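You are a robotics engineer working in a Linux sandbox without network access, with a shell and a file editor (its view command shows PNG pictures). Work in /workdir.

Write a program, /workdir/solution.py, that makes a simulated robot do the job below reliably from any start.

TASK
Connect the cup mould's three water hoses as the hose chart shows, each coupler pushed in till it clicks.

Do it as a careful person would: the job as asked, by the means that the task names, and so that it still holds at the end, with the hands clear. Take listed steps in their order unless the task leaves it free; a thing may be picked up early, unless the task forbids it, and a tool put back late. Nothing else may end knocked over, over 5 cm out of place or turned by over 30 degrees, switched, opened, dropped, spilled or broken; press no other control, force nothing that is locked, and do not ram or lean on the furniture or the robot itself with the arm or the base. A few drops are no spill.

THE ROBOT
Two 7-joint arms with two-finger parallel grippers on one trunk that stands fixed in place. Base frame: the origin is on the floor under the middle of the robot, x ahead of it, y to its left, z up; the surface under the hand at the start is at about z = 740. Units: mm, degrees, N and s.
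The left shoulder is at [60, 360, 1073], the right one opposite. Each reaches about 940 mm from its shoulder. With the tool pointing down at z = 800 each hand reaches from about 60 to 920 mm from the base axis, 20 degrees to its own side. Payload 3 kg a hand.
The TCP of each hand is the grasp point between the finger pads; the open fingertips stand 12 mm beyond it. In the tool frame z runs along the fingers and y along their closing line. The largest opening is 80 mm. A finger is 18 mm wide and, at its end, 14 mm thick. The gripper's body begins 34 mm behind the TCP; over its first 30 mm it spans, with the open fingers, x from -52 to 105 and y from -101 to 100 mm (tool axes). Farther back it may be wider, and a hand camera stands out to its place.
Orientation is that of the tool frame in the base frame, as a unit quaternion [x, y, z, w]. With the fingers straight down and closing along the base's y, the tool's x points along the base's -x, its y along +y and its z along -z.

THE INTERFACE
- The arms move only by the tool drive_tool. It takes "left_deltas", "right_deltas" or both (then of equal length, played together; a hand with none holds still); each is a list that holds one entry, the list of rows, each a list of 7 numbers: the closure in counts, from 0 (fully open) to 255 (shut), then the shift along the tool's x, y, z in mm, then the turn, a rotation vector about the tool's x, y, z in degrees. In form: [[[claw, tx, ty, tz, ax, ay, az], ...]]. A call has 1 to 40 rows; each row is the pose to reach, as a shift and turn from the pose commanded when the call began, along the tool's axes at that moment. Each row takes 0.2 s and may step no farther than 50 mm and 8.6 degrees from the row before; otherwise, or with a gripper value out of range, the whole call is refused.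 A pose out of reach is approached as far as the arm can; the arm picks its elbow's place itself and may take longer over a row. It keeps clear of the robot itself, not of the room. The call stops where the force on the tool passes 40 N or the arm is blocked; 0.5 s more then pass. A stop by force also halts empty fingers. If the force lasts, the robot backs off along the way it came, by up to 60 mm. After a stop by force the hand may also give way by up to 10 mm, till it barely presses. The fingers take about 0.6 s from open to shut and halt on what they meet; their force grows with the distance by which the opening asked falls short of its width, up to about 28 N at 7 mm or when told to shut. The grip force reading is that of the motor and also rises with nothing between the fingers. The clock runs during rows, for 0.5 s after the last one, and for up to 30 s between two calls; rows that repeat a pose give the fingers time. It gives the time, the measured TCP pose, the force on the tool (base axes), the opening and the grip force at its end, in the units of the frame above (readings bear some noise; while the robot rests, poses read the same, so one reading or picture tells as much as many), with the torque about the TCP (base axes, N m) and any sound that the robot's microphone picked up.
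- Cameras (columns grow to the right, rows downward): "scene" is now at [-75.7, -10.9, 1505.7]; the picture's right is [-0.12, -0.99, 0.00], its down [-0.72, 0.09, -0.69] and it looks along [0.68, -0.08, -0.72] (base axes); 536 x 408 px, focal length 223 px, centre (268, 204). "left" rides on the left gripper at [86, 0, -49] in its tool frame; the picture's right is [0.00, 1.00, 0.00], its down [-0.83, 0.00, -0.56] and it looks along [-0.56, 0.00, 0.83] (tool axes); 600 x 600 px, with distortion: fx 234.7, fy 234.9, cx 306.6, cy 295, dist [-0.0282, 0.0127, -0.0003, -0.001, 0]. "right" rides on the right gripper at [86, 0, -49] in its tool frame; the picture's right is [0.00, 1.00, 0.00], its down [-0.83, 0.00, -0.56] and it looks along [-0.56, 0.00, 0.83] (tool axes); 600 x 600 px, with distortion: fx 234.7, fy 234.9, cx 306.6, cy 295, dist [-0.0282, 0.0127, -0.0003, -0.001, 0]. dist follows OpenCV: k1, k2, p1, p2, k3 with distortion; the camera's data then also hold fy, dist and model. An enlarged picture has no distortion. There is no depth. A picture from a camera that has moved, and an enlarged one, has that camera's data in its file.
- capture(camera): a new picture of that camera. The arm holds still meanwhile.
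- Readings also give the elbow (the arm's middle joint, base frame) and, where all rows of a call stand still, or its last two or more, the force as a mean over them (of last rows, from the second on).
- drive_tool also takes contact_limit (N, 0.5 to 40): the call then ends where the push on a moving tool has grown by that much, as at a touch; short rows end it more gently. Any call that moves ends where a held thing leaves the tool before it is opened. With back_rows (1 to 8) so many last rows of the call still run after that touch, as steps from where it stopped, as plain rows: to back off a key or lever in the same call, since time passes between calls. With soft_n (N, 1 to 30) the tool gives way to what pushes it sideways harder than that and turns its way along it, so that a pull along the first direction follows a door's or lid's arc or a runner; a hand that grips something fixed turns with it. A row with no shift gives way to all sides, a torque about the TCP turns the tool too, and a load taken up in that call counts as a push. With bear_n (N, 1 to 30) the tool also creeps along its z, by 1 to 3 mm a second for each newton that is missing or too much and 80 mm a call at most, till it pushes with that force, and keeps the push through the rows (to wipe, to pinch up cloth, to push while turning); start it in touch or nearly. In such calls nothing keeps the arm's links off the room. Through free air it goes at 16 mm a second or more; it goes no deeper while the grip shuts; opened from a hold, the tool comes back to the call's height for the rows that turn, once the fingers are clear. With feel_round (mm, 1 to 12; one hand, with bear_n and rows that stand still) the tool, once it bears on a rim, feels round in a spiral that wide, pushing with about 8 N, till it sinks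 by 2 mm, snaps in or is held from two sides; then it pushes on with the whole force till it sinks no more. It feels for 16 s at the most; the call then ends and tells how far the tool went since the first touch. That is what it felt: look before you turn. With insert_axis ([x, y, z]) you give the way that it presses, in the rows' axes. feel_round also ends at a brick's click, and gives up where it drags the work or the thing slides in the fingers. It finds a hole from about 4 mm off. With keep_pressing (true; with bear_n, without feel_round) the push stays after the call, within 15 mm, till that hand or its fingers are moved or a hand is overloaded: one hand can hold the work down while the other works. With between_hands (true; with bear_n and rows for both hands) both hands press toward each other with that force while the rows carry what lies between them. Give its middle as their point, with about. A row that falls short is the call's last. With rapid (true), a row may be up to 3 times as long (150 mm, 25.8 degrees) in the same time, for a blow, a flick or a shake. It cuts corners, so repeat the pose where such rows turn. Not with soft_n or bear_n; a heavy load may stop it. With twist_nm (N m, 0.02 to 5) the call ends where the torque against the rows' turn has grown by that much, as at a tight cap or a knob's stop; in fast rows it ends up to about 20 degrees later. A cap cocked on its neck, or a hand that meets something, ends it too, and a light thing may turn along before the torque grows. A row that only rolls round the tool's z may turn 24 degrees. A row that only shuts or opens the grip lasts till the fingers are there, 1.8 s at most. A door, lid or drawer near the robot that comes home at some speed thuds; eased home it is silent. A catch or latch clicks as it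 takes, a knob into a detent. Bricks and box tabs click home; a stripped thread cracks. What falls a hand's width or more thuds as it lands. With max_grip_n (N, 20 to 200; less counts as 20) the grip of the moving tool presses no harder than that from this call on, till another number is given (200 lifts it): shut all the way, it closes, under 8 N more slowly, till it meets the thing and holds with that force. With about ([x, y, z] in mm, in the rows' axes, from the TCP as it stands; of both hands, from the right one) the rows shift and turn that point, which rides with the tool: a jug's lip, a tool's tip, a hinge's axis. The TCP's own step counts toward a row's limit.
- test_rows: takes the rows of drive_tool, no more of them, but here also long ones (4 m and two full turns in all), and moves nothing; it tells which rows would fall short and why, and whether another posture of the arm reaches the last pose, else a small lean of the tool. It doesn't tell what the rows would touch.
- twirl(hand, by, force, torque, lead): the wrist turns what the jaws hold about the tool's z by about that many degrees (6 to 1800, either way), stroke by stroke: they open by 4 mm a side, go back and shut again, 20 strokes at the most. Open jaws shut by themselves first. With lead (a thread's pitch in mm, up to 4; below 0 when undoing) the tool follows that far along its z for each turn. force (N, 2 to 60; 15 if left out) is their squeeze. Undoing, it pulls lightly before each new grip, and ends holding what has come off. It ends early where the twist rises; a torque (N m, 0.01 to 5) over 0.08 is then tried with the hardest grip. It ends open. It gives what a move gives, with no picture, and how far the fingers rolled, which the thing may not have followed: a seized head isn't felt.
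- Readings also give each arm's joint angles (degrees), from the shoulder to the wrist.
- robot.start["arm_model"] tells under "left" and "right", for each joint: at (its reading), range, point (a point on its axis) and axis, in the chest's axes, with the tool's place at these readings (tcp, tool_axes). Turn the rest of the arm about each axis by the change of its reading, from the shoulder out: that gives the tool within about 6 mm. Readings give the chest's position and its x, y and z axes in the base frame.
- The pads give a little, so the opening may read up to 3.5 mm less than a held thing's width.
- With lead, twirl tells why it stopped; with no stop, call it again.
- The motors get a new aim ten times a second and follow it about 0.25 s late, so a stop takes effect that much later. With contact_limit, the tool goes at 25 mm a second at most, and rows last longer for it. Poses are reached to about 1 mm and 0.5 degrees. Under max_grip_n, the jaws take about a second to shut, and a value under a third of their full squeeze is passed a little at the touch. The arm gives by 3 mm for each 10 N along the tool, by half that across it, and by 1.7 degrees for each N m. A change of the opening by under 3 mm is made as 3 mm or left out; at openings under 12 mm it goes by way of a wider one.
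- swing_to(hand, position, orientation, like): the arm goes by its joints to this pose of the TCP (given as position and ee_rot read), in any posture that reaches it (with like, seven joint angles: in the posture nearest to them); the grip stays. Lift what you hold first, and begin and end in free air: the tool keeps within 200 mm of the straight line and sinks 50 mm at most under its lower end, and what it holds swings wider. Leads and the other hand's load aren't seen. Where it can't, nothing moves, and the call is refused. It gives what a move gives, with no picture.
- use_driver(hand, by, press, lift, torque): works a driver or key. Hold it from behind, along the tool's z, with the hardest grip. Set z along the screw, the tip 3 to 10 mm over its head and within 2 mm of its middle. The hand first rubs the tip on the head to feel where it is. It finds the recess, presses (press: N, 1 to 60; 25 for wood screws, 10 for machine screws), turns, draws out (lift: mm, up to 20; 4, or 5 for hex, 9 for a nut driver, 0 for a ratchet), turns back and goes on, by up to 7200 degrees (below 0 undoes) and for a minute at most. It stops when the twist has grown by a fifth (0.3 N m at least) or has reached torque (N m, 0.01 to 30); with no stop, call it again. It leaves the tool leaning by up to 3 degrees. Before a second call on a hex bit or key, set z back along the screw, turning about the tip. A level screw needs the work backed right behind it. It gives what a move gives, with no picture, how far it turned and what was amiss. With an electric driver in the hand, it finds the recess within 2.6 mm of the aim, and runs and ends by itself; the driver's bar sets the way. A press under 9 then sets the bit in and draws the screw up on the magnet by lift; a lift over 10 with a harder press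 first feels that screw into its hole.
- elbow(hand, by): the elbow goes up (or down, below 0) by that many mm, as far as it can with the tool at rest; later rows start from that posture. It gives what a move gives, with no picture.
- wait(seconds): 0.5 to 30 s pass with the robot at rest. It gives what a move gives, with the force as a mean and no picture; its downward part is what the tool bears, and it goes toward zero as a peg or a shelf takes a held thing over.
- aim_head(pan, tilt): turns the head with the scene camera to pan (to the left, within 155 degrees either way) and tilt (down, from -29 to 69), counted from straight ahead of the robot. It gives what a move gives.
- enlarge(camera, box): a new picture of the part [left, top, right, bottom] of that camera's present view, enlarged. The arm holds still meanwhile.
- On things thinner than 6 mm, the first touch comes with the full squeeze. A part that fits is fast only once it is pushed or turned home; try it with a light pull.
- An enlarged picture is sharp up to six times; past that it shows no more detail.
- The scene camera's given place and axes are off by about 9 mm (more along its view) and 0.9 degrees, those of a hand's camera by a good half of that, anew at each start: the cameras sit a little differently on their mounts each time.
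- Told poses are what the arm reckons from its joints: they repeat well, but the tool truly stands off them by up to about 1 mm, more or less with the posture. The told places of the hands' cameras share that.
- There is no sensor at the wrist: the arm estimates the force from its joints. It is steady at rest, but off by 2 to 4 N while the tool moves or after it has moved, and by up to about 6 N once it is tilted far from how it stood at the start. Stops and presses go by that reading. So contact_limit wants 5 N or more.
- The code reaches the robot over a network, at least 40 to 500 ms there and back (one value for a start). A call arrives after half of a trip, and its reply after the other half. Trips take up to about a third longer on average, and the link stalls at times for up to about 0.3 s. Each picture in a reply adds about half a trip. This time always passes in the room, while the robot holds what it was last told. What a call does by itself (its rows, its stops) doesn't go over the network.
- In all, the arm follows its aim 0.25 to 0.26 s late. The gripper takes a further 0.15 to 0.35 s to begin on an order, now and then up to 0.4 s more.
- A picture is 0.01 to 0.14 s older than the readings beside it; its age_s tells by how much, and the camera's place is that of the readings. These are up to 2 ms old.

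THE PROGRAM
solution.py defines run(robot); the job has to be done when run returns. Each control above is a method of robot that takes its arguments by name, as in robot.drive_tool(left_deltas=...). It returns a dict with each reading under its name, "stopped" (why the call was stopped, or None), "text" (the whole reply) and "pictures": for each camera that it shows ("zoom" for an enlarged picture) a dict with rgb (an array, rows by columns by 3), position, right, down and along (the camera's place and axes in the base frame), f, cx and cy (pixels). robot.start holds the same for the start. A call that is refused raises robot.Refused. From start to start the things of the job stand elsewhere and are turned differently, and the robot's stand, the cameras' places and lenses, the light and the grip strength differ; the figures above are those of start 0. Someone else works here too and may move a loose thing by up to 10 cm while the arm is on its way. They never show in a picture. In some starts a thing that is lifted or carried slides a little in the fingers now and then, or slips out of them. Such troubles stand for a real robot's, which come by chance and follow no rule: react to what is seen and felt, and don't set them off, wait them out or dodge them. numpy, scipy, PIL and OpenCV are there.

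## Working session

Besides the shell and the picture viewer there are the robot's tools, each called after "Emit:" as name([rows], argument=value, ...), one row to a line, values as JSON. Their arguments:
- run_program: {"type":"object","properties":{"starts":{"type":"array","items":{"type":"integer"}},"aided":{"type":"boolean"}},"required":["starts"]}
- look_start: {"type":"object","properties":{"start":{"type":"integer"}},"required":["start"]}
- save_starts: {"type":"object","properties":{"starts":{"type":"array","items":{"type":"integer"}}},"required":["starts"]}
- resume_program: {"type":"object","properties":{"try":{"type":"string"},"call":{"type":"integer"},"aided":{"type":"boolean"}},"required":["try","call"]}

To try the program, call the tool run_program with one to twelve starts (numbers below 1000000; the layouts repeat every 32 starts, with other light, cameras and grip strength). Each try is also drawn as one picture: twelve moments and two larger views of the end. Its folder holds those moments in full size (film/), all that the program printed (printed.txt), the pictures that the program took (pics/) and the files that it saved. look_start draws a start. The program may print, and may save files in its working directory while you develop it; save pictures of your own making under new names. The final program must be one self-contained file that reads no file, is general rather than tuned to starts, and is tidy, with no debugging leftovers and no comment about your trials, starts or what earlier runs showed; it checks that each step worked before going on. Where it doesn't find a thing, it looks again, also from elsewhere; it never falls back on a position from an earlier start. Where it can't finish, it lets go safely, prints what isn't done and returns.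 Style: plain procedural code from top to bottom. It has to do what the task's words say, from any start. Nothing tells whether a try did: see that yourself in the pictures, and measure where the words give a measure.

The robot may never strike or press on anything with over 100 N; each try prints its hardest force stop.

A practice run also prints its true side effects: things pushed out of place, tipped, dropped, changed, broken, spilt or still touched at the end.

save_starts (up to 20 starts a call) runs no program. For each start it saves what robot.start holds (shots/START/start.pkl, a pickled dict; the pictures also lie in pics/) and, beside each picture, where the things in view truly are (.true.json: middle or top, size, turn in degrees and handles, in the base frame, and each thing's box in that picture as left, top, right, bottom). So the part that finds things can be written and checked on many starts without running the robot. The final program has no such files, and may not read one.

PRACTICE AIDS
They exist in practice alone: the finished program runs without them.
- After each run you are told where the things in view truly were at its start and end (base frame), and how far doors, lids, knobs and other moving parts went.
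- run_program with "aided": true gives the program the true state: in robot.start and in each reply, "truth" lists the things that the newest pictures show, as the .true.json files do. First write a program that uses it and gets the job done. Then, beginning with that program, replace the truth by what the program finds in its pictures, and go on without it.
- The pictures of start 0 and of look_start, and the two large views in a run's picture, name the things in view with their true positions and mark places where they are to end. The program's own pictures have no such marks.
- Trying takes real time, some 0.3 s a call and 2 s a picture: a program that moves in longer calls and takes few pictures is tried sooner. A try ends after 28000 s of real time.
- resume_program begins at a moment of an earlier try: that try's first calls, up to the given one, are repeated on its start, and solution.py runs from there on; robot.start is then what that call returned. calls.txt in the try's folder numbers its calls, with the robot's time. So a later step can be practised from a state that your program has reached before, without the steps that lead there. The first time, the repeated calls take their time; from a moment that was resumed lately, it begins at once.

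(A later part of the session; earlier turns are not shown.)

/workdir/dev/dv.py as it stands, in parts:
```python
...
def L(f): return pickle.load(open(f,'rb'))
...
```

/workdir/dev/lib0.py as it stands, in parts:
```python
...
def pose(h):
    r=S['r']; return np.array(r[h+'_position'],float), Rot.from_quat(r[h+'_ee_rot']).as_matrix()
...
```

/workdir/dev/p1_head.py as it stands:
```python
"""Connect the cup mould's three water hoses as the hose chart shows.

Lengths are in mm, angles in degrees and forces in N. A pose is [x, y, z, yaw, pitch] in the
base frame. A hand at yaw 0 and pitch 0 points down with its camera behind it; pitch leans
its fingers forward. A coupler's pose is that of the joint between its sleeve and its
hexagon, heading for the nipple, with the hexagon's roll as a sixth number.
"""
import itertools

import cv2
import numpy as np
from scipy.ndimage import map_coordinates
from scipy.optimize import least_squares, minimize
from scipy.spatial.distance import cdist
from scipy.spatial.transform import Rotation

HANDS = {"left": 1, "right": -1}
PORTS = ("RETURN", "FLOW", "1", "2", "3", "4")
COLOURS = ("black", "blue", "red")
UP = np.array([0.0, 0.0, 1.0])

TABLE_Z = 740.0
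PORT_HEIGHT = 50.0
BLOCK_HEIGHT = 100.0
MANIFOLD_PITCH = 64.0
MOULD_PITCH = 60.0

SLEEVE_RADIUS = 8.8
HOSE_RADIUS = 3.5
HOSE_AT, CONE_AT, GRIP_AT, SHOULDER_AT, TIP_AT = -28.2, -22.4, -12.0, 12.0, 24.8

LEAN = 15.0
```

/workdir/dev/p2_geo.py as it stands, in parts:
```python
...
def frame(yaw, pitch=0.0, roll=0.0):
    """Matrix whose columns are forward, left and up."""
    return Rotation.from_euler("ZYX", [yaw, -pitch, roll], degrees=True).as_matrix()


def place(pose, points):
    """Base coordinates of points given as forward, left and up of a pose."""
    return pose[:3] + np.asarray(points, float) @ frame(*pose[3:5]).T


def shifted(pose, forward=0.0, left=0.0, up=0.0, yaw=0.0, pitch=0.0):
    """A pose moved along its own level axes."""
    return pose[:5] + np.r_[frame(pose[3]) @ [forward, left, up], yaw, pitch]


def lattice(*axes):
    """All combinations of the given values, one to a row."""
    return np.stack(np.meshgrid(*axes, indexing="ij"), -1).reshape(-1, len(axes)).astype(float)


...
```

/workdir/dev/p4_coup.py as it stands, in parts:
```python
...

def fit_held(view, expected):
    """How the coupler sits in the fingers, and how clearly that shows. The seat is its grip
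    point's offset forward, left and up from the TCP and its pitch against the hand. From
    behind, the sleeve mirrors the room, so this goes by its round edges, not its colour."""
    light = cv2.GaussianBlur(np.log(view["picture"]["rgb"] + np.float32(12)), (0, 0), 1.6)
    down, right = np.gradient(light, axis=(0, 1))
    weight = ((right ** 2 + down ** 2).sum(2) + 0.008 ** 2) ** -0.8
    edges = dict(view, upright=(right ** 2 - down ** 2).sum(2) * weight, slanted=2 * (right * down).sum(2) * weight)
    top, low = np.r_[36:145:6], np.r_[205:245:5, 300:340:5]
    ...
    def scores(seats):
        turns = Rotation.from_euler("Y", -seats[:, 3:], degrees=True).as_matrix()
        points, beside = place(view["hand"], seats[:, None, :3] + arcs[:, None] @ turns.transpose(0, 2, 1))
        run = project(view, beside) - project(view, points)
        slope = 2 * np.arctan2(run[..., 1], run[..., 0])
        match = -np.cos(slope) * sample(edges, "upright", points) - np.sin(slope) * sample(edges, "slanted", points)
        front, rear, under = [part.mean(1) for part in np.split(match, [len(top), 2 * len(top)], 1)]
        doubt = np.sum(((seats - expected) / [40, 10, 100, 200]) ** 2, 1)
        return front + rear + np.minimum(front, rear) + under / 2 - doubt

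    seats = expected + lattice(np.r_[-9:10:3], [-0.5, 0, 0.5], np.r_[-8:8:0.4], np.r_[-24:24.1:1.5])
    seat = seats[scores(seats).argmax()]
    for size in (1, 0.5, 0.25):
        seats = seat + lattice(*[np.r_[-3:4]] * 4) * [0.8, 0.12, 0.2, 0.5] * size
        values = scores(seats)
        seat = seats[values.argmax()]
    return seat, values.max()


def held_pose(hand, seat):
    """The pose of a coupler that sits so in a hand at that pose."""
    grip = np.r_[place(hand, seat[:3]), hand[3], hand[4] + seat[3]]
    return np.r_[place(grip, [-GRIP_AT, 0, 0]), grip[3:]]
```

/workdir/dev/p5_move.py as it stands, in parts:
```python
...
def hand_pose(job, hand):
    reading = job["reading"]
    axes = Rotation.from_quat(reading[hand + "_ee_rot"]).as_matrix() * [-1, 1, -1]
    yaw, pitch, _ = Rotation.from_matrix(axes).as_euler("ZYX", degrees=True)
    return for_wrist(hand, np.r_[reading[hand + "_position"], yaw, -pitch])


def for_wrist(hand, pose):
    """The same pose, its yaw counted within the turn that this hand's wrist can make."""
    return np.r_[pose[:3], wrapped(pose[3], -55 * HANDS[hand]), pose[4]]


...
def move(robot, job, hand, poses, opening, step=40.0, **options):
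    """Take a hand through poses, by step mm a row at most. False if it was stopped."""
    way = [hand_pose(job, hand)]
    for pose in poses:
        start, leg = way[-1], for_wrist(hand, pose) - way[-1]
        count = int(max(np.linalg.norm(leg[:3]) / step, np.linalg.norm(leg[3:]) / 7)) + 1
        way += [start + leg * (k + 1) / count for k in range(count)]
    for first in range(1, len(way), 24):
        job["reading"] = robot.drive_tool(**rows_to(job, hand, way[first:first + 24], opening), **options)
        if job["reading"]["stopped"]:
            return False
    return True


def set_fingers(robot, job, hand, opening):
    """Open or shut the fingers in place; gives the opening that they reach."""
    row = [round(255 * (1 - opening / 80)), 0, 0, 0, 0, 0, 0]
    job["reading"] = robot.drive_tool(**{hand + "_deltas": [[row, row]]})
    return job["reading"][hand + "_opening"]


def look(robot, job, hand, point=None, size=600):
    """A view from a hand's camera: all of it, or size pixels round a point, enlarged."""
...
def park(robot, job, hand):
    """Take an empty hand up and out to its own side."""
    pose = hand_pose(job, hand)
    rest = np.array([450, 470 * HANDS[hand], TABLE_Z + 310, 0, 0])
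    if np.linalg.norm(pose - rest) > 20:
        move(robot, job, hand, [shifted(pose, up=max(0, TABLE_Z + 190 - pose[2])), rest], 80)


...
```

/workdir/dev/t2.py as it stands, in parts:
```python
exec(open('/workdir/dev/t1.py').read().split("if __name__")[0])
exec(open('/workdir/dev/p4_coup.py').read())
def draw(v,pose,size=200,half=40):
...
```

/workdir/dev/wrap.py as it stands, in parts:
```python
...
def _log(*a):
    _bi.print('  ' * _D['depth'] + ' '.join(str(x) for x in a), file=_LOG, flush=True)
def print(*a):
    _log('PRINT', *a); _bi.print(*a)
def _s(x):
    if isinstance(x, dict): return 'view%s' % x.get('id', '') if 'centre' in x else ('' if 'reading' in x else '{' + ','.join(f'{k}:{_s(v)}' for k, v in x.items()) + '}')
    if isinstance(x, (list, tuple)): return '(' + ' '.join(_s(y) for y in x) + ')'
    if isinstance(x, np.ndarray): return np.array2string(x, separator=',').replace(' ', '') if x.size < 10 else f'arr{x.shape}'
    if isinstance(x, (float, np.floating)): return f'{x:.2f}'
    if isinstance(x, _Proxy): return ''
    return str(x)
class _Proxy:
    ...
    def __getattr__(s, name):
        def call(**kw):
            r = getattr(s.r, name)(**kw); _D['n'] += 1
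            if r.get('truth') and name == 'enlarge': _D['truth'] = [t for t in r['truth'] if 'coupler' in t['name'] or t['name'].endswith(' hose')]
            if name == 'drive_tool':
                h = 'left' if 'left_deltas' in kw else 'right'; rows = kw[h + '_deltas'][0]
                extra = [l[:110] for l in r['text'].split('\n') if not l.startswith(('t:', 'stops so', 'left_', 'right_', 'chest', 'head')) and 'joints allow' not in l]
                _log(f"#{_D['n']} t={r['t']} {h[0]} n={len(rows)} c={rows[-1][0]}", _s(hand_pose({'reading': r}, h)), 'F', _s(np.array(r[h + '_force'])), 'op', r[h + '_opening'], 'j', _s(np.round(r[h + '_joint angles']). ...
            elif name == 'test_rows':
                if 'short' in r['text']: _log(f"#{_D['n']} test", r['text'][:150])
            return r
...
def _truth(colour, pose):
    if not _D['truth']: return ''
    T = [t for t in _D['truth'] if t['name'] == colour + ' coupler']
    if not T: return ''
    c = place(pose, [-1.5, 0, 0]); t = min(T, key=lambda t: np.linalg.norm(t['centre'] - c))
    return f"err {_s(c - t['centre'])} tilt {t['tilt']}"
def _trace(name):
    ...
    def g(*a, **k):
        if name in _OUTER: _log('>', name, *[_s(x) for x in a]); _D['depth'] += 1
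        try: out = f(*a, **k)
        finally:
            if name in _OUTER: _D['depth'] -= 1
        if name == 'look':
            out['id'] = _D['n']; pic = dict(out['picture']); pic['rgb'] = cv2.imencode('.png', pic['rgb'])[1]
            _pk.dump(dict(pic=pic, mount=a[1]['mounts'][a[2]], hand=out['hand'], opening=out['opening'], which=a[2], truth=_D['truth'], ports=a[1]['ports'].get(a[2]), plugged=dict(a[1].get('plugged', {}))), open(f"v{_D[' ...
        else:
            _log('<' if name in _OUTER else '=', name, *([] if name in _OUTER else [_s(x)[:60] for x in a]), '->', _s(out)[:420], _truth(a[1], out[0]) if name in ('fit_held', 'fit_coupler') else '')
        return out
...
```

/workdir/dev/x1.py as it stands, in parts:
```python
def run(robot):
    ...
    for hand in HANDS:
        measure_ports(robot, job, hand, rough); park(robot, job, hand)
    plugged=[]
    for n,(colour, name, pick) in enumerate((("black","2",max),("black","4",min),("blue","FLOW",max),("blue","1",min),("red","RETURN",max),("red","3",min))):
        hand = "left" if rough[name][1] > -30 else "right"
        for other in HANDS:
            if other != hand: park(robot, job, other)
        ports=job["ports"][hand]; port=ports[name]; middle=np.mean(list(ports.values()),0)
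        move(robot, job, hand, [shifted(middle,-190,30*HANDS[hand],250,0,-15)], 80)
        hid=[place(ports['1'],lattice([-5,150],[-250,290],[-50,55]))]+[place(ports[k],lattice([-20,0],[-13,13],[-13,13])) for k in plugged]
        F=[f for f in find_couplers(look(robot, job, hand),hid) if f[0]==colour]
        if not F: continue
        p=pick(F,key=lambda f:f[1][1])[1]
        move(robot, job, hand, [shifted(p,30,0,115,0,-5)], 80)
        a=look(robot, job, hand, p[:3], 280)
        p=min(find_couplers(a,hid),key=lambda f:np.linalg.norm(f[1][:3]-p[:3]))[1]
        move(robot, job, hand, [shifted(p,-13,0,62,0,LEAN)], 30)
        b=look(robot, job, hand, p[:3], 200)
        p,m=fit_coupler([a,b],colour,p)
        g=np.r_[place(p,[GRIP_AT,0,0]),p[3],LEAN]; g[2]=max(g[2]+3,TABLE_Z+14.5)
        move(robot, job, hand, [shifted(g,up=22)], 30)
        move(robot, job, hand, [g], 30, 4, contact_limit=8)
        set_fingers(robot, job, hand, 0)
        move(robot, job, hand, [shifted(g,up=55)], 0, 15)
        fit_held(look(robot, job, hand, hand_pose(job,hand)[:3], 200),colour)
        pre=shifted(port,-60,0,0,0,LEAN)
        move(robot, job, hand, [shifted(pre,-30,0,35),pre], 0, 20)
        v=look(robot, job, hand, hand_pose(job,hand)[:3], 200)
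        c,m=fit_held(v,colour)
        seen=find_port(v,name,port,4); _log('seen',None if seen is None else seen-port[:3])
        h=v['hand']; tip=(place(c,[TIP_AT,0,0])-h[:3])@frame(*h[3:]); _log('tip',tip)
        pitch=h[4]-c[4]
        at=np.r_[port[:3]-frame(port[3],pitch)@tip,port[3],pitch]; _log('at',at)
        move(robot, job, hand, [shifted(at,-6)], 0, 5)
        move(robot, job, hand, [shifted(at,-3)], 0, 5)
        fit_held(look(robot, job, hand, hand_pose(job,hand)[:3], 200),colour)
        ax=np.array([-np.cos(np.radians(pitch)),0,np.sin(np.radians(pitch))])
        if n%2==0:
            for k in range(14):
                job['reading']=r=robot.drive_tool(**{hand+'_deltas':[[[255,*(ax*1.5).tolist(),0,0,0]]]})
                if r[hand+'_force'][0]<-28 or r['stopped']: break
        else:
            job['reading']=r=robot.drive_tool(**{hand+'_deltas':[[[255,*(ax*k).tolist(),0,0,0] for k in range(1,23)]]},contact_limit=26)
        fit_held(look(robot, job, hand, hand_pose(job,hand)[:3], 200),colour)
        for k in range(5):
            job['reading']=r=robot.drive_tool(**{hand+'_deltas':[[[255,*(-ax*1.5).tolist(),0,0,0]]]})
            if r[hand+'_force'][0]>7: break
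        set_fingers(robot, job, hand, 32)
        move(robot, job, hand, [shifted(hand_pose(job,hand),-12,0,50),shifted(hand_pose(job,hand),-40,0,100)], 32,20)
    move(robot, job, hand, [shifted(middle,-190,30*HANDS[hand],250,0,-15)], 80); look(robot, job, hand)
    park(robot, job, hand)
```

```bash
cd /workdir/dev && cat > ik.py <<'E'
from dv import *
S=L('/workdir/shots/0/start.pkl')
def fk(h,q):
    m=S['arm_model'][h]; R=np.eye(3); t=np.zeros(3)
    for a,p,ax,qq in zip(m['at'],m['point'],m['axis'],q):
        r=Rotation.from_rotvec(np.array(ax)*np.radians(qq-a)).as_matrix(); p=np.array(p)
        t=t+R@(p-r@p); R=R@r
    return R@m['tcp']+t+[0,0,1073], R@np.array(m['tool_axes']).T
def ik(h,pose,q0=None,j3=0):
    q0=np.array([0,20,0,110,0,45,0.]) if q0 is None else np.array(q0,float)
    T=frame(*pose[3:5])*[-1,1,-1]
    def e(q):
        p,R=fk(h,q); return np.r_[p-pose[:3],Rotation.from_matrix(R.T@T).as_rotvec(degrees=True)*3,(q[2]-j3)*.05]
    lo,hi=np.array(S['arm_model'][h]['range']).T
    f=least_squares(e,q0,bounds=(lo,hi)); return f.x,np.abs(f.fun[:6]).max()
if __name__=='__main__':
    for p in ([450,470,1050,0,0],[560,520,960,0,0],[560,520,960,0,15],[600,480,940,0,0],[620,480,950,0,-10],[540,30,1040,0,-15],[540,300,990,0,-10],[450,300,760,0,15],[420,300,880,0,15],[420,300,880,0,-5],[500,200,880,0,15],[600,300,880,0,15],[600,300,790,0,15],[500,20,990,0,5],[500,20,880,0,30],[570,130,910,-30,20]):
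        print(p,*ik('left',np.array(p,float)))
E
python3 ik.py
```

```text
[450, 470, 1050, 0, 0] [-15.7 -23.5  -0.  146.3   0.   57.2 -15.7] 3.410605131648481e-13
[560, 520, 960, 0, 0] [-17.7   4.6  -0.  130.5   0.   44.8 -17.7] 2.2737367544323206e-13
[560, 520, 960, 0, 15] [-17.9   0.5  -0.  140.8  11.   24.7 -27.3] 1.1368683772161603e-13
[600, 480, 940, 0, 0] [-12.5  10.8  -0.  125.5   0.   43.7 -12.5] 6.21650237285998e-14
[620, 480, 950, 0, -10] [-11.5  17.3  -0.  112.3  -2.3  60.2 -10.2] 1.1368683772161603e-13
[540, 30, 1040, 0, -15] [ 32.   14.9   0.  101.5   8.1  76.5  29.2] 6.821210263296962e-13
[540, 300, 990, 0, -10] [  6.8   0.2   0.  129.2   1.3  60.6   6. ] 2.2737367544323206e-13
[450, 300, 760, 0, 15] [ 12.4  24.4  -0.  160.1   9.6 -19.5   3. ] 6.139089236967266e-12
[420, 300, 880, 0, 15] [  5.2  -9.    0.  170.7 -21.4   3.7  26.4] 4.547473508864641e-13
[420, 300, 880, 0, -5] [  9.3  -6.8   0.  159.3   1.5  32.4   8. ] 4.547473508864641e-13
[500, 200, 880, 0, 15] [ 17.4   4.7   0.  151.5 -25.3  10.4  41.8] 9.094947017729282e-12
[600, 300, 880, 0, 15] [  5.8  13.7   0.  138.8  -6.9  12.6  12.4] 2.2737367544323206e-13
[600, 300, 790, 0, 15] [  3.   27.9  -0.  135.3 -23.3   1.9  26.2] 1.6344137665540187e-12
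[500, 20, 990, 0, 5] [ 38.4   5.1   0.  125.9  -4.4  45.1  41.4] 2.2737367544323206e-13
[500, 20, 880, 0, 30] [ 35.8  15.8   0.  133.1 -71.1  18.  102.1] 2.2737367544323206e-13
[570, 130, 910, -30, 20] [ 25.1  11.4   0.  138.5   9.4  10.2 -13.9] 2.2737367544323206e-13
```

```bash
cd /workdir/dev && python3 - <<'E'
s=open('p4_coup.py').read()
s=s.replace("def fit_held(view, expected):","def fit_held(view, expected, play):")
s=s.replace("doubt = np.sum(((seats - expected) / [40, 10, 100, 200]) ** 2, 1)","doubt = np.sum(((seats - expected) / [4 * play, 10, 100, 200]) ** 2, 1)")
s=s.replace("lattice(np.r_[-9:10:3], [-0.5","lattice(np.r_[-play:play + 1:3], [-0.5")
open('p4_coup.py','w').write(s)
s=open('p5_move.py').read()
s=s.replace('''        if job["reading"]["stopped"]:
            return False
    return True
''','''        if job["reading"]["stopped"] or "out of reach" in job["reading"]["text"]:
            return False
    return True


def swing(robot, job, hand, pose):
    """Take an empty hand up and over to a high pose, and its arm into an easy posture."""
    now, side = hand_pose(job, hand), HANDS[hand]
    if now[2] < TABLE_Z + 180:
        move(robot, job, hand, [shifted(now, up=TABLE_Z + 190 - now[2])], job["reading"][hand + "_opening"])
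    x, y = pose[:2] - robot.start["arm_model"][hand]["point"][0][:2]
    turn = -side * np.degrees(np.arctan2(y, x))
    posture = [turn, 20, 0, 110, 0, 60, turn + side * for_wrist(hand, pose)[3]]
    orientation = Rotation.from_matrix(frame(*pose[3:5]) * [-1, 1, -1]).as_quat()
    try:
        job["reading"] = robot.swing_to(hand=hand, position=pose[:3].tolist(),
                                        orientation=orientation.tolist(), like=np.round(posture).tolist())
    except robot.Refused:
        move(robot, job, hand, [pose], 80)
''')
s=s.replace('''    pose = hand_pose(job, hand)
    rest = np.array([450, 470 * HANDS[hand], TABLE_Z + 310, 0, 0])
    if np.linalg.norm(pose - rest) > 20:
        move(robot, job, hand, [shifted(pose, up=max(0, TABLE_Z + 190 - pose[2])), rest], 80)
''','''    rest = np.array([620, 480 * HANDS[hand], TABLE_Z + 230, 0, -10])
    if np.linalg.norm(hand_pose(job, hand) - rest) > 20:
        swing(robot, job, hand, rest)
''')
open('p5_move.py','w').write(s)
s=open('wrap.py').read()
s=s.replace("_truth(a[1], out[0]) if name in ('fit_held', 'fit_coupler') else ''","_truth(a[1], out[0]) if name == 'fit_coupler' else _truth(None, held_pose(a[0]['hand'], out[0])) if name == 'fit_held' else ''")
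s=s.replace("if t['name'] == colour + ' coupler']","if t['name'].endswith((colour or '') + ' coupler')]")
s=s.replace("            elif name == 'test_rows':","            elif name == 'swing_to':\n                h = kw['hand']; _log(f\"#{_D['n']} t={r['t']} swing {h[0]}\", _s(hand_pose({'reading': r}, h)), 'j', _s(np.round(r[h + '_joint angles']).astype(int)), r['stopped'] or '')\n            elif name == 'test_rows':")
s=s.replace("('t:', 'stops so',","('t:', 'stops so',").replace("l[:110]","l[:200]")
open('wrap.py','w').write(s)
s=open('x1.py').read()
s=s.replace('move(robot, job, hand, [shifted(middle,-190,30*HANDS[hand],250,0,-15)], 80)\n','swing(robot, job, hand, shifted(middle,-190,30*HANDS[hand],250,0,-15)); set_fingers(robot, job, hand, 80)\n')
a=s.index("        fit_held(look(robot"); b=s.index("        ax=np.array")
s=s[:a]+'''        seat,m=fit_held(look(robot, job, hand, hand_pose(job,hand)[:3], 200),np.array([0,0,-5.5,-15]),9)
        def aim(seat,back):
            pitch=np.clip(-seat[3],9,35); h=np.r_[0,0,0,port[3],pitch]
            return np.r_[place(port,[-back,0,0])-place(held_pose(h,seat),[TIP_AT,0,0]),h[3:]]
        pre=aim(seat,25)
        move(robot, job, hand, [shifted(pre,-30,0,35),pre], 0, 20)
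        seat,m=fit_held(look(robot, job, hand, hand_pose(job,hand)[:3], 200),seat,3)
        at=aim(seat,4); pitch=at[4]
        move(robot, job, hand, [at], 0, 5)
        move(robot, job, hand, [at], 0, 5)
        fit_held(look(robot, job, hand, hand_pose(job,hand)[:3], 200),seat,3)
'''+s[b:]
s=s.replace("200),colour)","200),seat,3)").replace("[GRIP_AT,0,0]),p[3]","[GRIP_AT-1.5,0,0]),p[3]")
s=s.replace("        for k in range(5):\n","        _log(r['text']); _log(list(r))\n        for k in range(9):\n").replace("r[hand+'_force'][0]>7","r[hand+'_force'][0]>9").replace("range(14)","range(20)").replace("range(1,23)","range(1,30)")
open('x1.py','w').write(s)
E
cat > mk.sh <<'E'
#!/bin/bash
cd /workdir/dev; cat p1_head.py p2_geo.py p3_ports.py p4_coup.py p5_move.py "$@" > ../solution.py; python3 -m py_compile ../solution.py
E
chmod +x mk.sh; ./mk.sh x1.py wrap.py
```

```text
(no output)
```

Emit:
run_program(starts=[11,10,4], aided=true)

```text
start 11: the program ran to its end; ended at 379 s after 256 calls; force stops 2, the hardest at 43 N; side effects: none; picture: runs/009_start11/film.png
truly, at the start (base frame, mm): blue hose middle [544.0, 204.0, 745.0]; blue coupler middle [669.0, 219.0, 749.0], turned -18.0 degrees; blue coupler middle [633.0, 115.0, 749.0], turned -21.0 degrees; black hose middle [499.0, -17.0, 745.0]; black coupler middle [606.0, 50.0, 749.0], turned 6.0 degrees; black coupler middle [617.0, -60.0, 749.0], turned 7.0 degrees; red hose middle [513.0, -292.0, 745.0]; red coupler middle [593.0, -161.0, 749.0], turned 30.0 degrees; red coupler middle [665.0, -315.0, 749.0], turned 11.0 degrees
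truly, at the end (base frame, mm): blue hose middle [606.0, 65.0, 770.0]; blue coupler middle [714.0, 148.0, 789.0], turned -62.0 degrees; blue coupler middle [713.0, -20.0, 789.0], turned 76.0 degrees; black hose middle [598.0, -114.0, 757.0]; black coupler middle [714.0, -80.0, 789.0], turned -40.0 degrees; black coupler middle [702.0, -129.0, 749.0], turned 95.0 degrees; red hose middle [613.0, 34.0, 777.0]; red coupler middle [708.0, 211.0, 789.0], turned -41.0 degrees; red coupler middle [714.0, -139.0, 790.0], turned -66.0 degrees; steel dowel middle [646.0, -605.0, 768.0], turned -90.0 degrees; steel dowel middle [590.0, -605.0, 768.0], turned -90.0 degrees; dowel block middle [618.0, -605.0, 751.0], turned -90.0 degrees; finger pad middle [508.0, -616.0, 755.0], turned -90.0 degrees; gripper finger middle [508.0, -728.0, 780.0], turned 90.0 degrees; riser block middle [548.0, 770.0, 762.0], turned -90.0 degrees; locating ring middle [703.0, 817.0, 745.0], turned -90.0 degrees

start 10: the program ran to its end; ended at 461 s after 289 calls; force stops 1, the hardest at 40 N; side effects: none; picture: runs/009_start10/film.png
truly, at the start (base frame, mm): blue hose middle [461.0, 155.0, 745.0]; blue coupler middle [579.0, 199.0, 749.0], turned -5.0 degrees; blue coupler middle [568.0, 89.0, 749.0], turned -8.0 degrees; black hose middle [554.0, -13.0, 745.0]; black coupler middle [648.0, 70.0, 749.0], turned 16.0 degrees; black coupler middle [677.0, -36.0, 749.0], turned 18.0 degrees; red hose middle [461.0, -160.0, 745.0]; red coupler middle [594.0, -161.0, 749.0], turned -39.0 degrees; red coupler middle [564.0, -259.0, 749.0], turned -29.0 degrees; steel dowel middle [590.0, -605.0, 768.0], turned -90.0 degrees; steel dowel middle [646.0, -605.0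, 768.0], turned -90.0 degrees; dowel block middle [618.0, -605.0, 751.0], turned -90.0 degrees; finger pad middle [508.0, -616.0, 755.0], turned -90.0 degrees
truly, at the end (base frame, mm): blue hose middle [605.0, 65.0, 774.0]; blue coupler middle [714.0, 148.0, 790.0], turned -74.0 degrees; blue coupler middle [713.0, -20.0, 790.0], turned 84.0 degrees; black hose middle [606.0, -116.0, 756.0]; black coupler middle [714.0, -79.0, 789.0], turned -43.0 degrees; black coupler middle [706.0, -101.0, 749.0], turned 64.0 degrees; red hose middle [600.0, 61.0, 779.0]; red coupler middle [714.0, 211.0, 790.0], turned 90.0 degrees; red coupler middle [685.0, -136.0, 756.0], turned 165.0 degrees; steel dowel middle [646.0, -605.0, 768.0], turned -90.0 degrees; steel dowel middle [590.0, -605.0, 768.0], turned -90.0 degrees; dowel block middle [618.0, -605.0, 751.0], turned -90.0 degrees; finger pad middle [508.0, -616.0, 755.0], turned -90.0 degrees; gripper finger middle [508.0, -729.0, 780.0], turned 90.0 degrees; riser block middle [548.0, 770.0, 762.0], turned -90.0 degrees; locating ring middle [703.0, 817.0, 745.0], turned -90.0 degrees

start 4: the program ran to its end; ended at 302 s after 237 calls; force stops 2, the hardest at 46 N; side effects: none; picture: runs/009_start4/film.png
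truly, at the start (base frame, mm): blue hose middle [565.0, 352.0, 745.0]; blue coupler middle [683.0, 394.0, 749.0], turned -6.0 degrees; blue coupler middle [671.0, 284.0, 749.0], turned -8.0 degrees; black hose middle [511.0, 161.0, 745.0]; black coupler middle [637.0, 159.0, 749.0], turned -27.0 degrees; black coupler middle [587.0, 61.0, 749.0], turned -26.0 degrees; red hose middle [472.0, -152.0, 745.0]; red coupler middle [561.0, -27.0, 749.0], turned 26.0 degrees; red coupler middle [622.0, -186.0, 749.0], turned 7.0 degrees; steel dowel middle [590.0, -505.0, 768.0], turned -90.0 degrees; finger pad middle [508.0, -516.0, 755.0], turned -90.0 degrees; steel dowel middle [646.0, -505.0, 768.0], turned -90.0 degrees; dowel block middle [618.0, -505.0, 751.0], turned -90.0 degrees
truly, at the end (base frame, mm): blue hose middle [603.0, 216.0, 753.0]; blue coupler middle [708.0, 249.0, 788.0], turned -65.0 degrees; blue coupler middle [705.0, 238.0, 749.0], turned 74.0 degrees; black hose middle [590.0, 1.0, 772.0]; black coupler middle [712.0, 21.0, 789.0], turned 79.0 degrees; black coupler middle [495.0, -108.0, 750.0], turned -26.0 degrees; red hose middle [575.0, 169.0, 764.0]; red coupler middle [708.0, 308.0, 788.0], turned -57.0 degrees; red coupler middle [653.0, -14.0, 791.0], turned -5.0 degrees; steel dowel middle [646.0, -505.0, 768.0], turned -90.0 degrees; steel dowel middle [590.0, -505.0, 768.0], turned -90.0 degrees; dowel block middle [618.0, -505.0, 751.0], turned -90.0 degrees; finger pad middle [508.0, -516.0, 755.0], turned -90.0 degrees; gripper finger middle [508.0, -629.0, 780.0], turned 90.0 degrees; gripper finger middle [508.0, -811.0, 780.0], turned -90.0 degrees; leaflet middle [922.0, -720.0, 873.0], turned -90.0 degrees
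```

```bash
cd /workdir; cut -c1-250 runs/009_start11/log.txt | sed -n '20,175p' | sed 's/stops so far[^,]*,[^,]*N.//' 
```

```text
< measure_ports -> True 
#26 t=44.1 r n=2 c=0 [505.6,-29.9,930.1,1.,30.4] F [1.8,-0.3,-0.6] op 80.0 j [79,11,-44,138,-48,13,81]  
#27 t=47.8 swing r [620.4,-480.3,969.6,-0.3,-9.8] j [-14,16,2,112,-3,62,-10] 
#28 t=49.8 swing r [537.8,-41.9,1040.5,0.,-14.9] j [18,14,15,104,5,76,31] 
#29 t=51.1 r n=2 c=0 [538.5,-43.2,1040.6,-0.1,-14.9] F [0.6,0.5,1.8] op 80.0 j [17,14,15,104,4,76,31]  
= find_couplers view30 (arr(8, 3)) -> ((red [594.7,-158.8,752.,28.,0.,0.] 3.50) (red [666.7,-312.8,752.,28.,0.,0.] 3.47) (blue [672.4,214.1,752.,-20.,0.,0.] 3.42) (black [622.,-60.4,752.,4.,0.,0.] 3.40) (blue [636.4,112.1,752.,-20.,0.,0.] 3.38) (blac
#31 t=54.1 r n=6 c=0 [639.2,50.,866.5,3.9,-5.3] F [1.2,-0.6,-1.4] op 80.0 j [26,45,12,82,-7,59,34]  
= find_couplers view32 (arr(8, 3)) -> ((black [610.,47.6,752.,4.,0.,0.] 3.53) (blue [636.4,112.1,752.,-20.,0.,0.] 3.53) (black [620.1,-54.8,752.,-12.,0.,0.] 2.92)) 
#33 t=56.8 r n=3 c=159 [597.8,46.,813.9,3.9,15.3] F [1.,-1.3,0.8] op 30.1 j [37,38,0,107,-22,23,52]  
= fit_coupler (view32 view34) black [610.,47.6,752.,4.,0.,0.] -> ([607.8,49.2,749.2,5.9,1.8,-0.7] -1.01) err [0.3,-0.9,0.2] tilt 90
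#35 t=59.0 r n=1 c=159 [593.7,47.8,776.8,6.2,15.] F [1.8,0.2,-1.1] op 30.1 j [37,43,0,106,-23,20,52]  
#36 t=61.1 r n=6 c=159 [595.1,48.6,755.2,5.6,15.] F [1.8,-0.3,1.1] op 30.1 j [38,46,-1,104,-23,18,53] {'contact_limit': 8} 
#37 t=62.8 r n=2 c=255 [595.2,48.5,755.3,5.6,15.] F [1.8,-0.5,1.2] op 16.7 j [38,46,-1,104,-23,18,53]  
#38 t=64.4 r n=4 c=255 [594.3,47.4,808.4,6.2,15.1] F [-0.5,-2.5,-0.1] op 16.7 j [37,39,1,107,-22,22,50]  
= fit_held view39 [0.,0.,-5.5,-15.] 9 -> ([-1.2,0.1,-4.9,-15.2] 1.67) err [-0.1,-0.4,0.3] tilt 90
#40 t=68.8 r n=10 c=255 [666.3,-80.8,795.9,-0.4,15.2] F [0.4,-0.3,0.6] op 16.7 j [25,40,0,109,-19,18,42]  
= fit_held view41 [-1.2,0.1,-4.9,-15.2] 3 -> ([-1.8,0.,-5.5,-15.2] 1.20) err [-0.5,-0.8,1.1] tilt 90
#42 t=71.7 r n=5 c=255 [686.8,-79.9,796.5,-0.4,15.2] F [-0.5,-1.3,-0.2] op 16.7 j [23,42,0,104,-18,21,40]  
#43 t=72.7 r n=1 c=255 [688.2,-81.1,796.4,-0.3,15.1] F [-0.3,-1.2,0.6] op 16.7 j [23,42,0,104,-18,21,40]  
= fit_held view44 [-1.8,0.,-5.5,-15.2] 3 -> ([-1.8,0.,-3.,-25.] 1.06) err [-1.4,-0.1,1.2] tilt 90
#45 t=74.9 r n=1 c=255 [689.1,-81.,795.9,-0.3,15.1] F [-0.1,-1.4,0.] op 16.7 j [23,42,0,104,-18,21,40]  
#46 t=75.9 r n=1 c=255 [691.,-81.3,796.2,-0.3,15.2] F [-0.3,-1.6,-0.2] op 16.7 j [23,42,1,104,-18,21,40]  
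#47 t=77.1 r n=1 c=255 [692.3,-80.2,796.,0.3,15.2] F [-1.5,1.2,-0.5] op 16.7 j [23,43,1,103,-18,21,39]  
#48 t=78.2 r n=1 c=255 [693.1,-80.3,795.8,0.5,15.2] F [-1.9,0.6,-0.2] op 16.7 j [23,43,1,103,-18,21,39]  
#49 t=79.2 r n=1 c=255 [694.2,-80.2,796.,0.3,15.2] F [-3.5,0.6,0.3] op 16.7 j [23,43,1,103,-18,21,39]  
#50 t=80.3 r n=1 c=255 [694.8,-80.2,795.9,0.3,15.2] F [-4.9,0.4,0.7] op 16.7 j [23,43,1,102,-18,21,39]  
#51 t=81.4 r n=1 c=255 [697.,-80.3,795.6,0.5,15.2] F [-3.,1.4,0.6] op 16.7 j [23,43,1,102,-18,22,39]  
#52 t=82.4 r n=1 c=255 [697.9,-80.1,795.1,0.3,15.1] F [-5.9,0.9,0.7] op 16.7 j [22,44,1,102,-18,22,38]  
#53 t=83.5 r n=1 c=255 [698.2,-80.,795.2,0.4,14.9] F [-7.6,0.,0.2] op 16.7 j [22,44,1,102,-18,22,38]  
#54 t=84.6 r n=1 c=255 [698.8,-80.2,795.4,0.4,14.9] F [-9.7,-0.3,0.5] op 16.7 j [22,44,1,101,-18,22,38]  
#55 t=85.7 r n=1 c=255 [699.7,-80.1,795.4,0.3,15.1] F [-10.7,0.,0.6] op 16.7 j [23,44,1,101,-18,22,38]  
#56 t=86.8 r n=1 c=255 [700.5,-80.,795.4,0.4,14.9] F [-13.6,-0.1,1.7] op 16.7 j [22,44,1,101,-18,22,38]  
#57 t=87.9 r n=1 c=255 [703.6,-80.,795.2,0.3,14.9] F [-9.9,1.,0.1] op 16.7 j [22,44,1,100,-18,23,38]  ['heard: snap']
#58 t=88.9 r n=1 c=255 [704.5,-80.1,795.1,0.3,14.9] F [-11.,0.2,1.3] op 16.7 j [22,44,1,100,-17,23,38]  
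#59 t=90.0 r n=1 c=255 [704.6,-80.1,795.2,0.3,14.9] F [-14.3,-0.4,1.9] op 16.7 j [22,44,1,100,-17,23,38]  
#60 t=91.1 r n=1 c=255 [704.6,-80.1,795.2,0.3,14.7] F [-20.4,-1.8,3.5] op 16.7 j [22,44,1,100,-17,23,38]  
#61 t=92.1 r n=1 c=255 [704.7,-80.1,795.3,0.1,14.7] F [-23.2,-1.9,4.1] op 16.7 j [22,44,1,100,-17,23,38]  
#62 t=93.2 r n=1 c=255 [704.8,-80.,795.3,0.1,14.5] F [-28.,-2.6,5.2] op 16.7 j [22,45,1,99,-17,24,38]  
#63 t=94.3 r n=1 c=255 [705.,-80.,795.2,0.2,14.4] F [-31.8,-4.8,6.5] op 16.7 j [22,45,1,99,-17,24,38]  
= fit_held view64 [-1.8,0.,-5.5,-15.2] 3 -> ([-1.2,0.1,-3.,-24.8] 1.03) err [0.9,0.1,1.1] tilt 92
t: 94.3
left_position: [619.3, 479.8, 970.8]
left_ee_rot: [-0.001, 0.996, -0.001, -0.086]
left_force: [1.2, -0.7, -0.3]
left_torque: [0.12, 0.22, 0.09]
left_opening: 80.0
left_grasp_force: 0.0
left_joint angles: [-14.1, 15.7, 2.7, 111.4, -2.9, 62.7, -9.8]
left_elbow: [221.0, 396.0, 1355.2]
right_position: [705.0, -80.0, 795.2]
right_ee_rot: [-0.001, 0.992, -0.003, 0.125]
right_force: [-31.8, -4.8, 6.5]
right_torque: [-0.16, 0.28, -0.41]
right_opening: 16.7
right_grasp_force: 25.2
right_joint angles: [22.2, 44.7, 1.4, 99.1, -17.0, 24.1, 37.7]
right_elbow: [319.1, -252.0, 1240.0]
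right joints allow a turn about the tool's z of: [120.0, -270.0]
chest position: [-0.7, -0.1, 1073.0]
chest axes: [[1.0, 0.0, 0.0009], [0.0, 1.0, 0.0001], [-0.0009, -0.0001, 1.0]]
head pan, tilt: [-7.2, 46.4]
['stopped', 'text', 't', 'left_position', 'left_ee_rot', 'left_force', 'left_torque', 'left_opening', 'left_grasp_force', 'left_joint angles', 'left_elbow', 'right_position', 'right_ee_rot', 'right_force', 'right_torque', 'right_opening', 'right_gras
#65 t=96.4 r n=1 c=255 [705.1,-79.9,795.3,0.3,14.4] F [-27.9,-2.4,5.1] op 16.7 j [22,45,1,99,-17,24,38]  
#66 t=97.5 r n=1 c=255 [705.,-79.9,795.2,0.3,14.4] F [-22.2,-1.8,3.8] op 16.7 j [22,45,1,99,-17,24,38]  
#67 t=98.6 r n=1 c=255 [705.,-79.9,795.2,0.1,14.5] F [-19.4,-1.4,3.] op 16.7 j [22,45,1,99,-17,24,38]  
#68 t=99.6 r n=1 c=255 [705.,-79.9,795.2,0.3,14.7] F [-14.,-0.6,2.] op 16.7 j [22,45,1,100,-17,23,38]  
#69 t=100.7 r n=1 c=255 [705.,-79.9,795.1,0.3,14.8] F [-10.6,-0.1,1.] op 16.7 j [22,44,1,100,-17,23,38]  
#70 t=101.8 r n=1 c=255 [704.9,-80.,795.1,0.4,14.9] F [-4.2,2.4,-0.6] op 16.7 j [22,44,1,100,-17,23,38]  
#71 t=102.8 r n=1 c=255 [704.9,-80.1,795.1,0.2,15.1] F [-0.7,3.1,-1.7] op 16.7 j [22,44,1,100,-17,23,38]  
#72 t=103.9 r n=1 c=255 [704.8,-80.1,795.1,0.4,15.1] F [2.6,3.6,-2.7] op 16.7 j [22,44,1,100,-17,22,38]  
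#73 t=105.0 r n=1 c=255 [704.7,-80.1,795.1,0.3,15.3] F [8.,4.6,-4.] op 16.7 j [22,44,1,100,-18,22,38]  
#74 t=107.1 r n=2 c=153 [704.7,-80.1,795.1,0.3,15.3] F [0.3,0.4,0.4] op 31.9 j [23,44,1,100,-18,22,38]  
#75 t=109.1 r n=6 c=153 [662.4,-81.7,895.,0.3,15.3] F [2.5,-1.4,0.7] op 31.9 j [23,27,2,112,-16,27,38]  
#76 t=110.2 r n=1 c=153 [662.6,-81.3,930.8,0.3,15.3] F [0.2,0.1,-0.7] op 31.9 j [22,24,3,112,-15,31,37]  
#77 t=112.3 swing r [538.,-43.5,1040.6,0.,-15.1] j [20,14,12,104,5,76,30] 
#78 t=114.2 r n=2 c=0 [538.4,-43.5,1040.6,0.,-15.2] F [1.3,1.1,0.8] op 80.0 j [20,14,12,104,6,76,30]  
= find_couplers view79 (arr(8, 3)) -> ((red [594.7,-160.8,752.,28.,0.,0.] 3.50) (red [666.7,-312.8,752.,28.,0.,0.] 3.45) (blue [674.4,216.1,752.,-20.,0.,0.] 3.41) (blue [638.4,112.1,752.,-20.,0.,0.] 3.38) (black [696.4,-116.1,752.,20.,0.,0.] 3.20)) 
#80 t=117.3 r n=7 c=0 [725.1,-106.8,867.7,20.,-5.] F [1.1,-0.8,0.2] op 80.0 j [14,46,10,80,-8,60,5]  
= find_couplers view81 (arr(8, 3)) -> ((black [692.7,-116.8,752.,28.,0.,0.] 3.41)) 
#82 t=119.4 r n=4 c=159 [712.6,-110.8,852.1,22.3,1.1] F [1.7,0.6,-0.2] op 30.1 j [13,41,10,92,-9,46,4]  ['stopped in row 3 (right hand): the force on the tool passed its limit at 40 N (the readings are from after the stop); the commanded pose is now 
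= fit_coupler (view81 view83) black [692.7,-116.8,752.,28.,0.,0.] -> ([691.8,-118.8,754.8,22.5,0.6,18.6] -1.12) err [-1.6,-1.4,4.8] tilt 92
#84 t=121.8 r n=3 c=159 [712.,-114.3,850.4,23.1,9.7] F [0.7,1.8,2.1] op 29.4 j [14,38,8,100,-12,32,6]  ['stopped in row 3 (right hand): the force on the tool passed its limit at 43 N (the readings are from after the stop); the commanded pose is now t
#85 t=123.2 r n=24 c=159 [712.6,-116.4,851.3,23.,10.1] F [1.1,0.9,3.6] op 29.4 j [12,38,9,101,-10,32,4] {'contact_limit': 8} ["stopped in row 2 (right hand): the force on the tool changed by as much as was asked; the commanded pose now lies on the ro
#86 t=124.9 r n=2 c=255 [712.7,-115.4,851.,23.2,9.7] F [1.5,0.5,1.4] op 0.0 j [11,38,10,100,-9,32,3]  
#87 t=126.6 r n=4 c=255 [679.1,-123.9,812.6,22.3,15.2] F [0.8,-1.5,0.9] op 0.0 j [13,37,7,112,-12,16,7]  
= fit_held view88 [0.,0.,-5.5,-15.] 9 -> ([1.,0.4,-0.3,-23.8] 0.66) err [-24.5,-39.2,22.] tilt 92
#89 t=130.5 r n=8 c=255 [665.7,-200.5,789.9,0.1,23.7] F [0.3,-0.9,-0.1] op 0.0 j [25,37,-12,123,-11,-2,28]  
= fit_held view90 [1.,0.4,-0.3,-23.8] 3 -> ([2.,0.2,1.1,-22.2] 0.67) err [-14.4,-82.2,41.9] tilt 92
#91 t=133.4 r n=5 c=255 [685.8,-201.4,789.7,-0.3,22.4] F [0.8,-1.,0.4] op 0.0 j [23,39,-10,118,-10,2,27]  
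#92 t=134.5 r n=1 c=255 [685.,-200.,788.3,-0.3,22.4] F [0.7,-1.4,0.6] op 0.0 j [24,39,-10,118,-10,2,27]  
= fit_held view93 [2.,0.2,1.1,-22.2] 3 -> ([2.,0.3,3.3,-20.5] 0.81) err [4.1,-81.8,42.4] tilt 92
#94 t=142.2 r n=29 c=255 [714.2,-200.4,788.5,-0.3,22.4] F [1.5,0.2,0.6] op 0.0 j [21,42,-8,112,-10,5,26] {'contact_limit': 26} 
= fit_held view95 [2.,0.2,1.1,-22.2] 3 -> ([1.8,0.7,4.,-20.5] 0.81) err [32.8,-81.7,43.2] tilt 92
t: 142.2
left_position: [619.8, 480.3, 970.2]
left_ee_rot: [-0.001, 0.996, -0.001, -0.087]
left_force: [0.9, -0.7, 0.0]
left_torque: [0.06, 0.2, 0.18]
left_opening: 80.0
left_grasp_force: 0.1
left_joint angles: [-14.1, 15.7, 2.7, 111.4, -2.9, 62.7, -9.8]
left_elbow: [221.0, 396.0, 1355.2]
right_position: [714.2, -200.4, 788.5]
right_ee_rot: [0.003, 0.981, -0.001, 0.194]
right_force: [1.5, 0.2, 0.6]
right_torque: [-0.05, 0.14, -0.17]
right_opening: 0.0
right_grasp_force: 19.7
right_joint angles: [20.9, 41.6, -8.0, 112.1, -9.6, 5.1, 25.7]
right_elbow: [317.1, -274.0, 1255.0]
right joints allow a turn about the tool's z of: [150.0, -270.0]
chest position: [0.1, 0.0, 1073.0]
chest axes: [[1.0, 0.0, 0.0], [0.0, 1.0, 0.0], [0.0, 0.0, 1.0]]
head pan, tilt: [-7.2, 46.4]
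stops so far: 2, the hardest at 43 N
['stopped', 'text', 't', 'left_position', 'left_ee_rot', 'left_force', 'left_torque', 'left_opening', 'left_grasp_force', 'left_joint angles', 'left_elbow', 'right_position', 'right_ee_rot', 'right_force', 'right_torque', 'right_opening', 'right_gras
#96 t=144.3 r n=1 c=255 [713.2,-200.2,788.5,-0.3,22.4] F [1.9,0.,0.2] op 0.0 j [21,42,-8,112,-10,5,26]  
#97 t=145.4 r n=1 c=255 [711.5,-200.2,788.2,-0.3,22.4] F [2.,-0.1,0.] op 0.0 j [21,41,-8,113,-10,5,26]  
#98 t=146.5 r n=1 c=255 [709.7,-200.1,788.2,-0.3,22.4] F [2.2,0.1,-0.6] op 0.0 j [21,41,-8,113,-10,5,26]  
#99 t=147.5 r n=1 c=255 [708.4,-200.2,789.6,-0.3,22.5] F [2.1,0.6,-1.1] op 0.0 j [22,41,-8,113,-10,4,26]  
#100 t=148.6 r n=1 c=255 [707.2,-201.,789.3,-0.4,22.4] F [2.1,0.8,-1.] op 0.0 j [22,41,-8,114,-10,4,26]  
#101 t=149.7 r n=1 c=255 [705.,-200.7,789.1,-0.4,22.4] F [1.9,0.2,-0.7] op 0.0 j [22,41,-8,114,-10,4,26]  
#102 t=150.7 r n=1 c=255 [703.7,-200.7,788.9,-0.4,22.4] F [2.,0.4,-0.8] op 0.0 j [22,40,-9,114,-10,4,26]  
#103 t=151.8 r n=1 c=255 [701.9,-200.6,789.,-0.4,22.4] F [2.2,1.,-0.5] op 0.0 j [22,40,-9,115,-10,4,26]  
#104 t=152.9 r n=1 c=255 [700.5,-200.5,788.6,-0.4,22.4] F [1.7,0.7,-0.2] op 0.0 j [22,40,-9,115,-10,4,26]  
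#105 t=154.9 r n=2 c=153 [700.6,-200.5,788.7,-0.2,21.9] F [1.1,0.6,-0.5] op 31.9 j [22,40,-8,115,-10,4,26]  
#106 t=157.0 r n=6 c=153 [660.5,-200.6,889.3,-0.2,22.] F [1.4,-0.6,0.3] op 31.9 j [25,22,-10,126,-11,10,27]  
#107 t=158.3 r n=2 c=153 [660.2,-200.,929.,-0.2,21.9] F [1.1,1.,-0.4] op 31.9 j [25,17,-10,127,-11,16,26]  
#108 t=161.2 swing r [620.1,-480.,970.4,0.,-9.8] j [-15,16,4,112,-3,62,-10] 
#109 t=164.0 swing l [538.8,16.7,1040.2,-0.,-15.1] j [18,16,16,100,4,76,33] 
#110 t=166.1 l n=2 c=0 [537.4,15.8,1040.1,-0.,-15.1] F [0.6,-0.3,-0.1] op 80.0 j [18,16,16,100,4,76,33]  
= find_couplers view111 (arr(8, 3)) -> ((red [594.4,-162.1,752.,20.,0.,0.] 3.52) (blue [672.4,216.1,752.,-20.,0.,0.] 3.44) (red [666.7,-312.8,752.,28.,0.,0.] 3.42) (blue [636.4,112.1,752.,-20.,0.,0.] 3.39) (black [696.4,-118.1,752.,20.,0.,0.] 3.37)) 
#112 t=169.4 l n=8 c=0 [701.3,206.3,867.3,-19.9,-5.3] F [1.4,-0.6,-1.5] op 80.0 j [7,36,7,97,-6,53,-2]  
= find_couplers view113 (arr(8, 3)) -> ((blue [670.4,216.1,752.,-20.,0.,0.] 3.53)) 
#114 t=171.6 l n=3 c=159 [658.6,220.,815.3,-19.9,15.5] F [2.7,-0.5,-0.3] op 29.8 j [5,31,7,123,-7,10,-2]  
= fit_coupler (view113 view115) blue [670.4,216.1,752.,-20.,0.,0.] -> ([670.6,217.6,749.7,-19.1,1.1,-0.] -1.04) err [0.2,-0.9,0.6] tilt 90
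#116 t=173.8 l n=1 c=159 [657.4,222.,775.1,-19.2,14.9] F [1.2,-0.8,-1.5] op 29.8 j [6,37,6,121,-7,8,-2]  
#117 t=175.9 l n=6 c=159 [658.3,221.8,755.4,-19.3,14.8] F [2.3,-0.6,-1.2] op 29.8 j [7,40,5,120,-8,6,-2] {'contact_limit': 8} 
#118 t=177.6 l n=2 c=255 [658.2,221.9,755.1,-19.3,14.8] F [2.3,-0.5,-1.1] op 16.7 j [7,40,5,120,-8,6,-2]  
#119 t=179.2 l n=4 c=255 [657.7,222.8,809.5,-18.8,15.] F [1.5,-0.5,-2.7] op 16.7 j [6,32,6,123,-7,11,-2]  
= fit_held view120 [0.,0.,-5.5,-15.] 9 -> ([-1.4,-0.6,-4.5,-15.] 1.45) err [-0.7,-0.1,0.7] tilt 90
#121 t=183.1 l n=8 c=255 [666.2,147.6,795.4,-0.1,15.1] F [0.1,-0.7,-1.1] op 16.7 j [26,37,-7,116,-5,13,26]  
= fit_held view122 [-1.4,-0.6,-4.5,-15.] 3 -> ([-2.2,-0.4,-4.7,-15.] 1.46) err [-1.2,-0.8,1.3] tilt 91
#123 t=186.0 l n=5 c=255 [686.9,147.9,795.6,-0.1,15.1] F [-0.9,0.3,-2.7] op 16.7 j [25,39,-6,111,-5,16,25]  
#124 t=187.1 l n=1 c=255 [688.,147.4,795.9,0.2,15.2] F [1.4,-0.4,-2.] op 16.7 j [26,39,-7,111,-5,16,26]  
= fit_held view125 [-2.2,-0.4,-4.7,-15.] 3 -> ([-2.,-0.4,-4.5,-15.] 1.37) err [-1.2,-0.9,1.] tilt 91
#126 t=189.2 l n=1 c=255 [689.1,147.6,795.7,0.2,15.2] F [1.2,-0.3,-1.6] op 16.7 j [26,40,-7,111,-5,16,26]  
#127 t=190.3 l n=1 c=255 [691.,147.2,795.7,0.2,15.2] F [0.1,0.4,-1.6] op 16.7 j [26,40,-7,110,-5,16,26]  
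#128 t=191.3 l n=1 c=255 [692.2,147.8,795.4,0.2,15.1] F [-0.2,-0.7,-2.2] op 16.7 j [25,40,-7,110,-5,16,25]  
#129 t=192.4 l n=1 c=255 [692.8,147.6,795.4,0.3,15.2] F [-2.5,-0.1,-1.2] op 16.7 j [25,40,-7,110,-5,17,26]  
#130 t=193.5 l n=1 c=255 [693.9,147.7,795.1,0.3,15.1] F [-3.7,0.8,-1.] op 16.7 j [25,40,-7,109,-5,17,26]  
#131 t=194.6 l n=1 c=255 [695.9,147.6,795.2,0.3,15.1] F [-3.1,0.,-1.5] op 16.7 j [25,40,-7,109,-5,17,25]  
#132 t=195.6 l n=1 c=255 [697.2,147.7,795.3,0.3,15.1] F [-4.4,-0.8,-1.4] op 16.7 j [25,40,-7,109,-5,17,25]  
#133 t=196.7 l n=1 c=255 [697.7,147.7,795.3,0.2,15.1] F [-6.9,0.1,-0.3] op 16.7 j [25,40,-7,108,-5,17,25]  
#134 t=197.8 l n=1 c=255 [698.2,147.8,795.2,0.3,15.1] F [-8.3,0.8,-0.2] op 16.7 j [25,41,-7,108,-5,17,25]  
#135 t=198.8 l n=1 c=255 [699.1,147.7,794.9,0.3,14.9] F [-9.2,0.2,-1.] op 16.7 j [25,41,-6,108,-5,18,25]  
```

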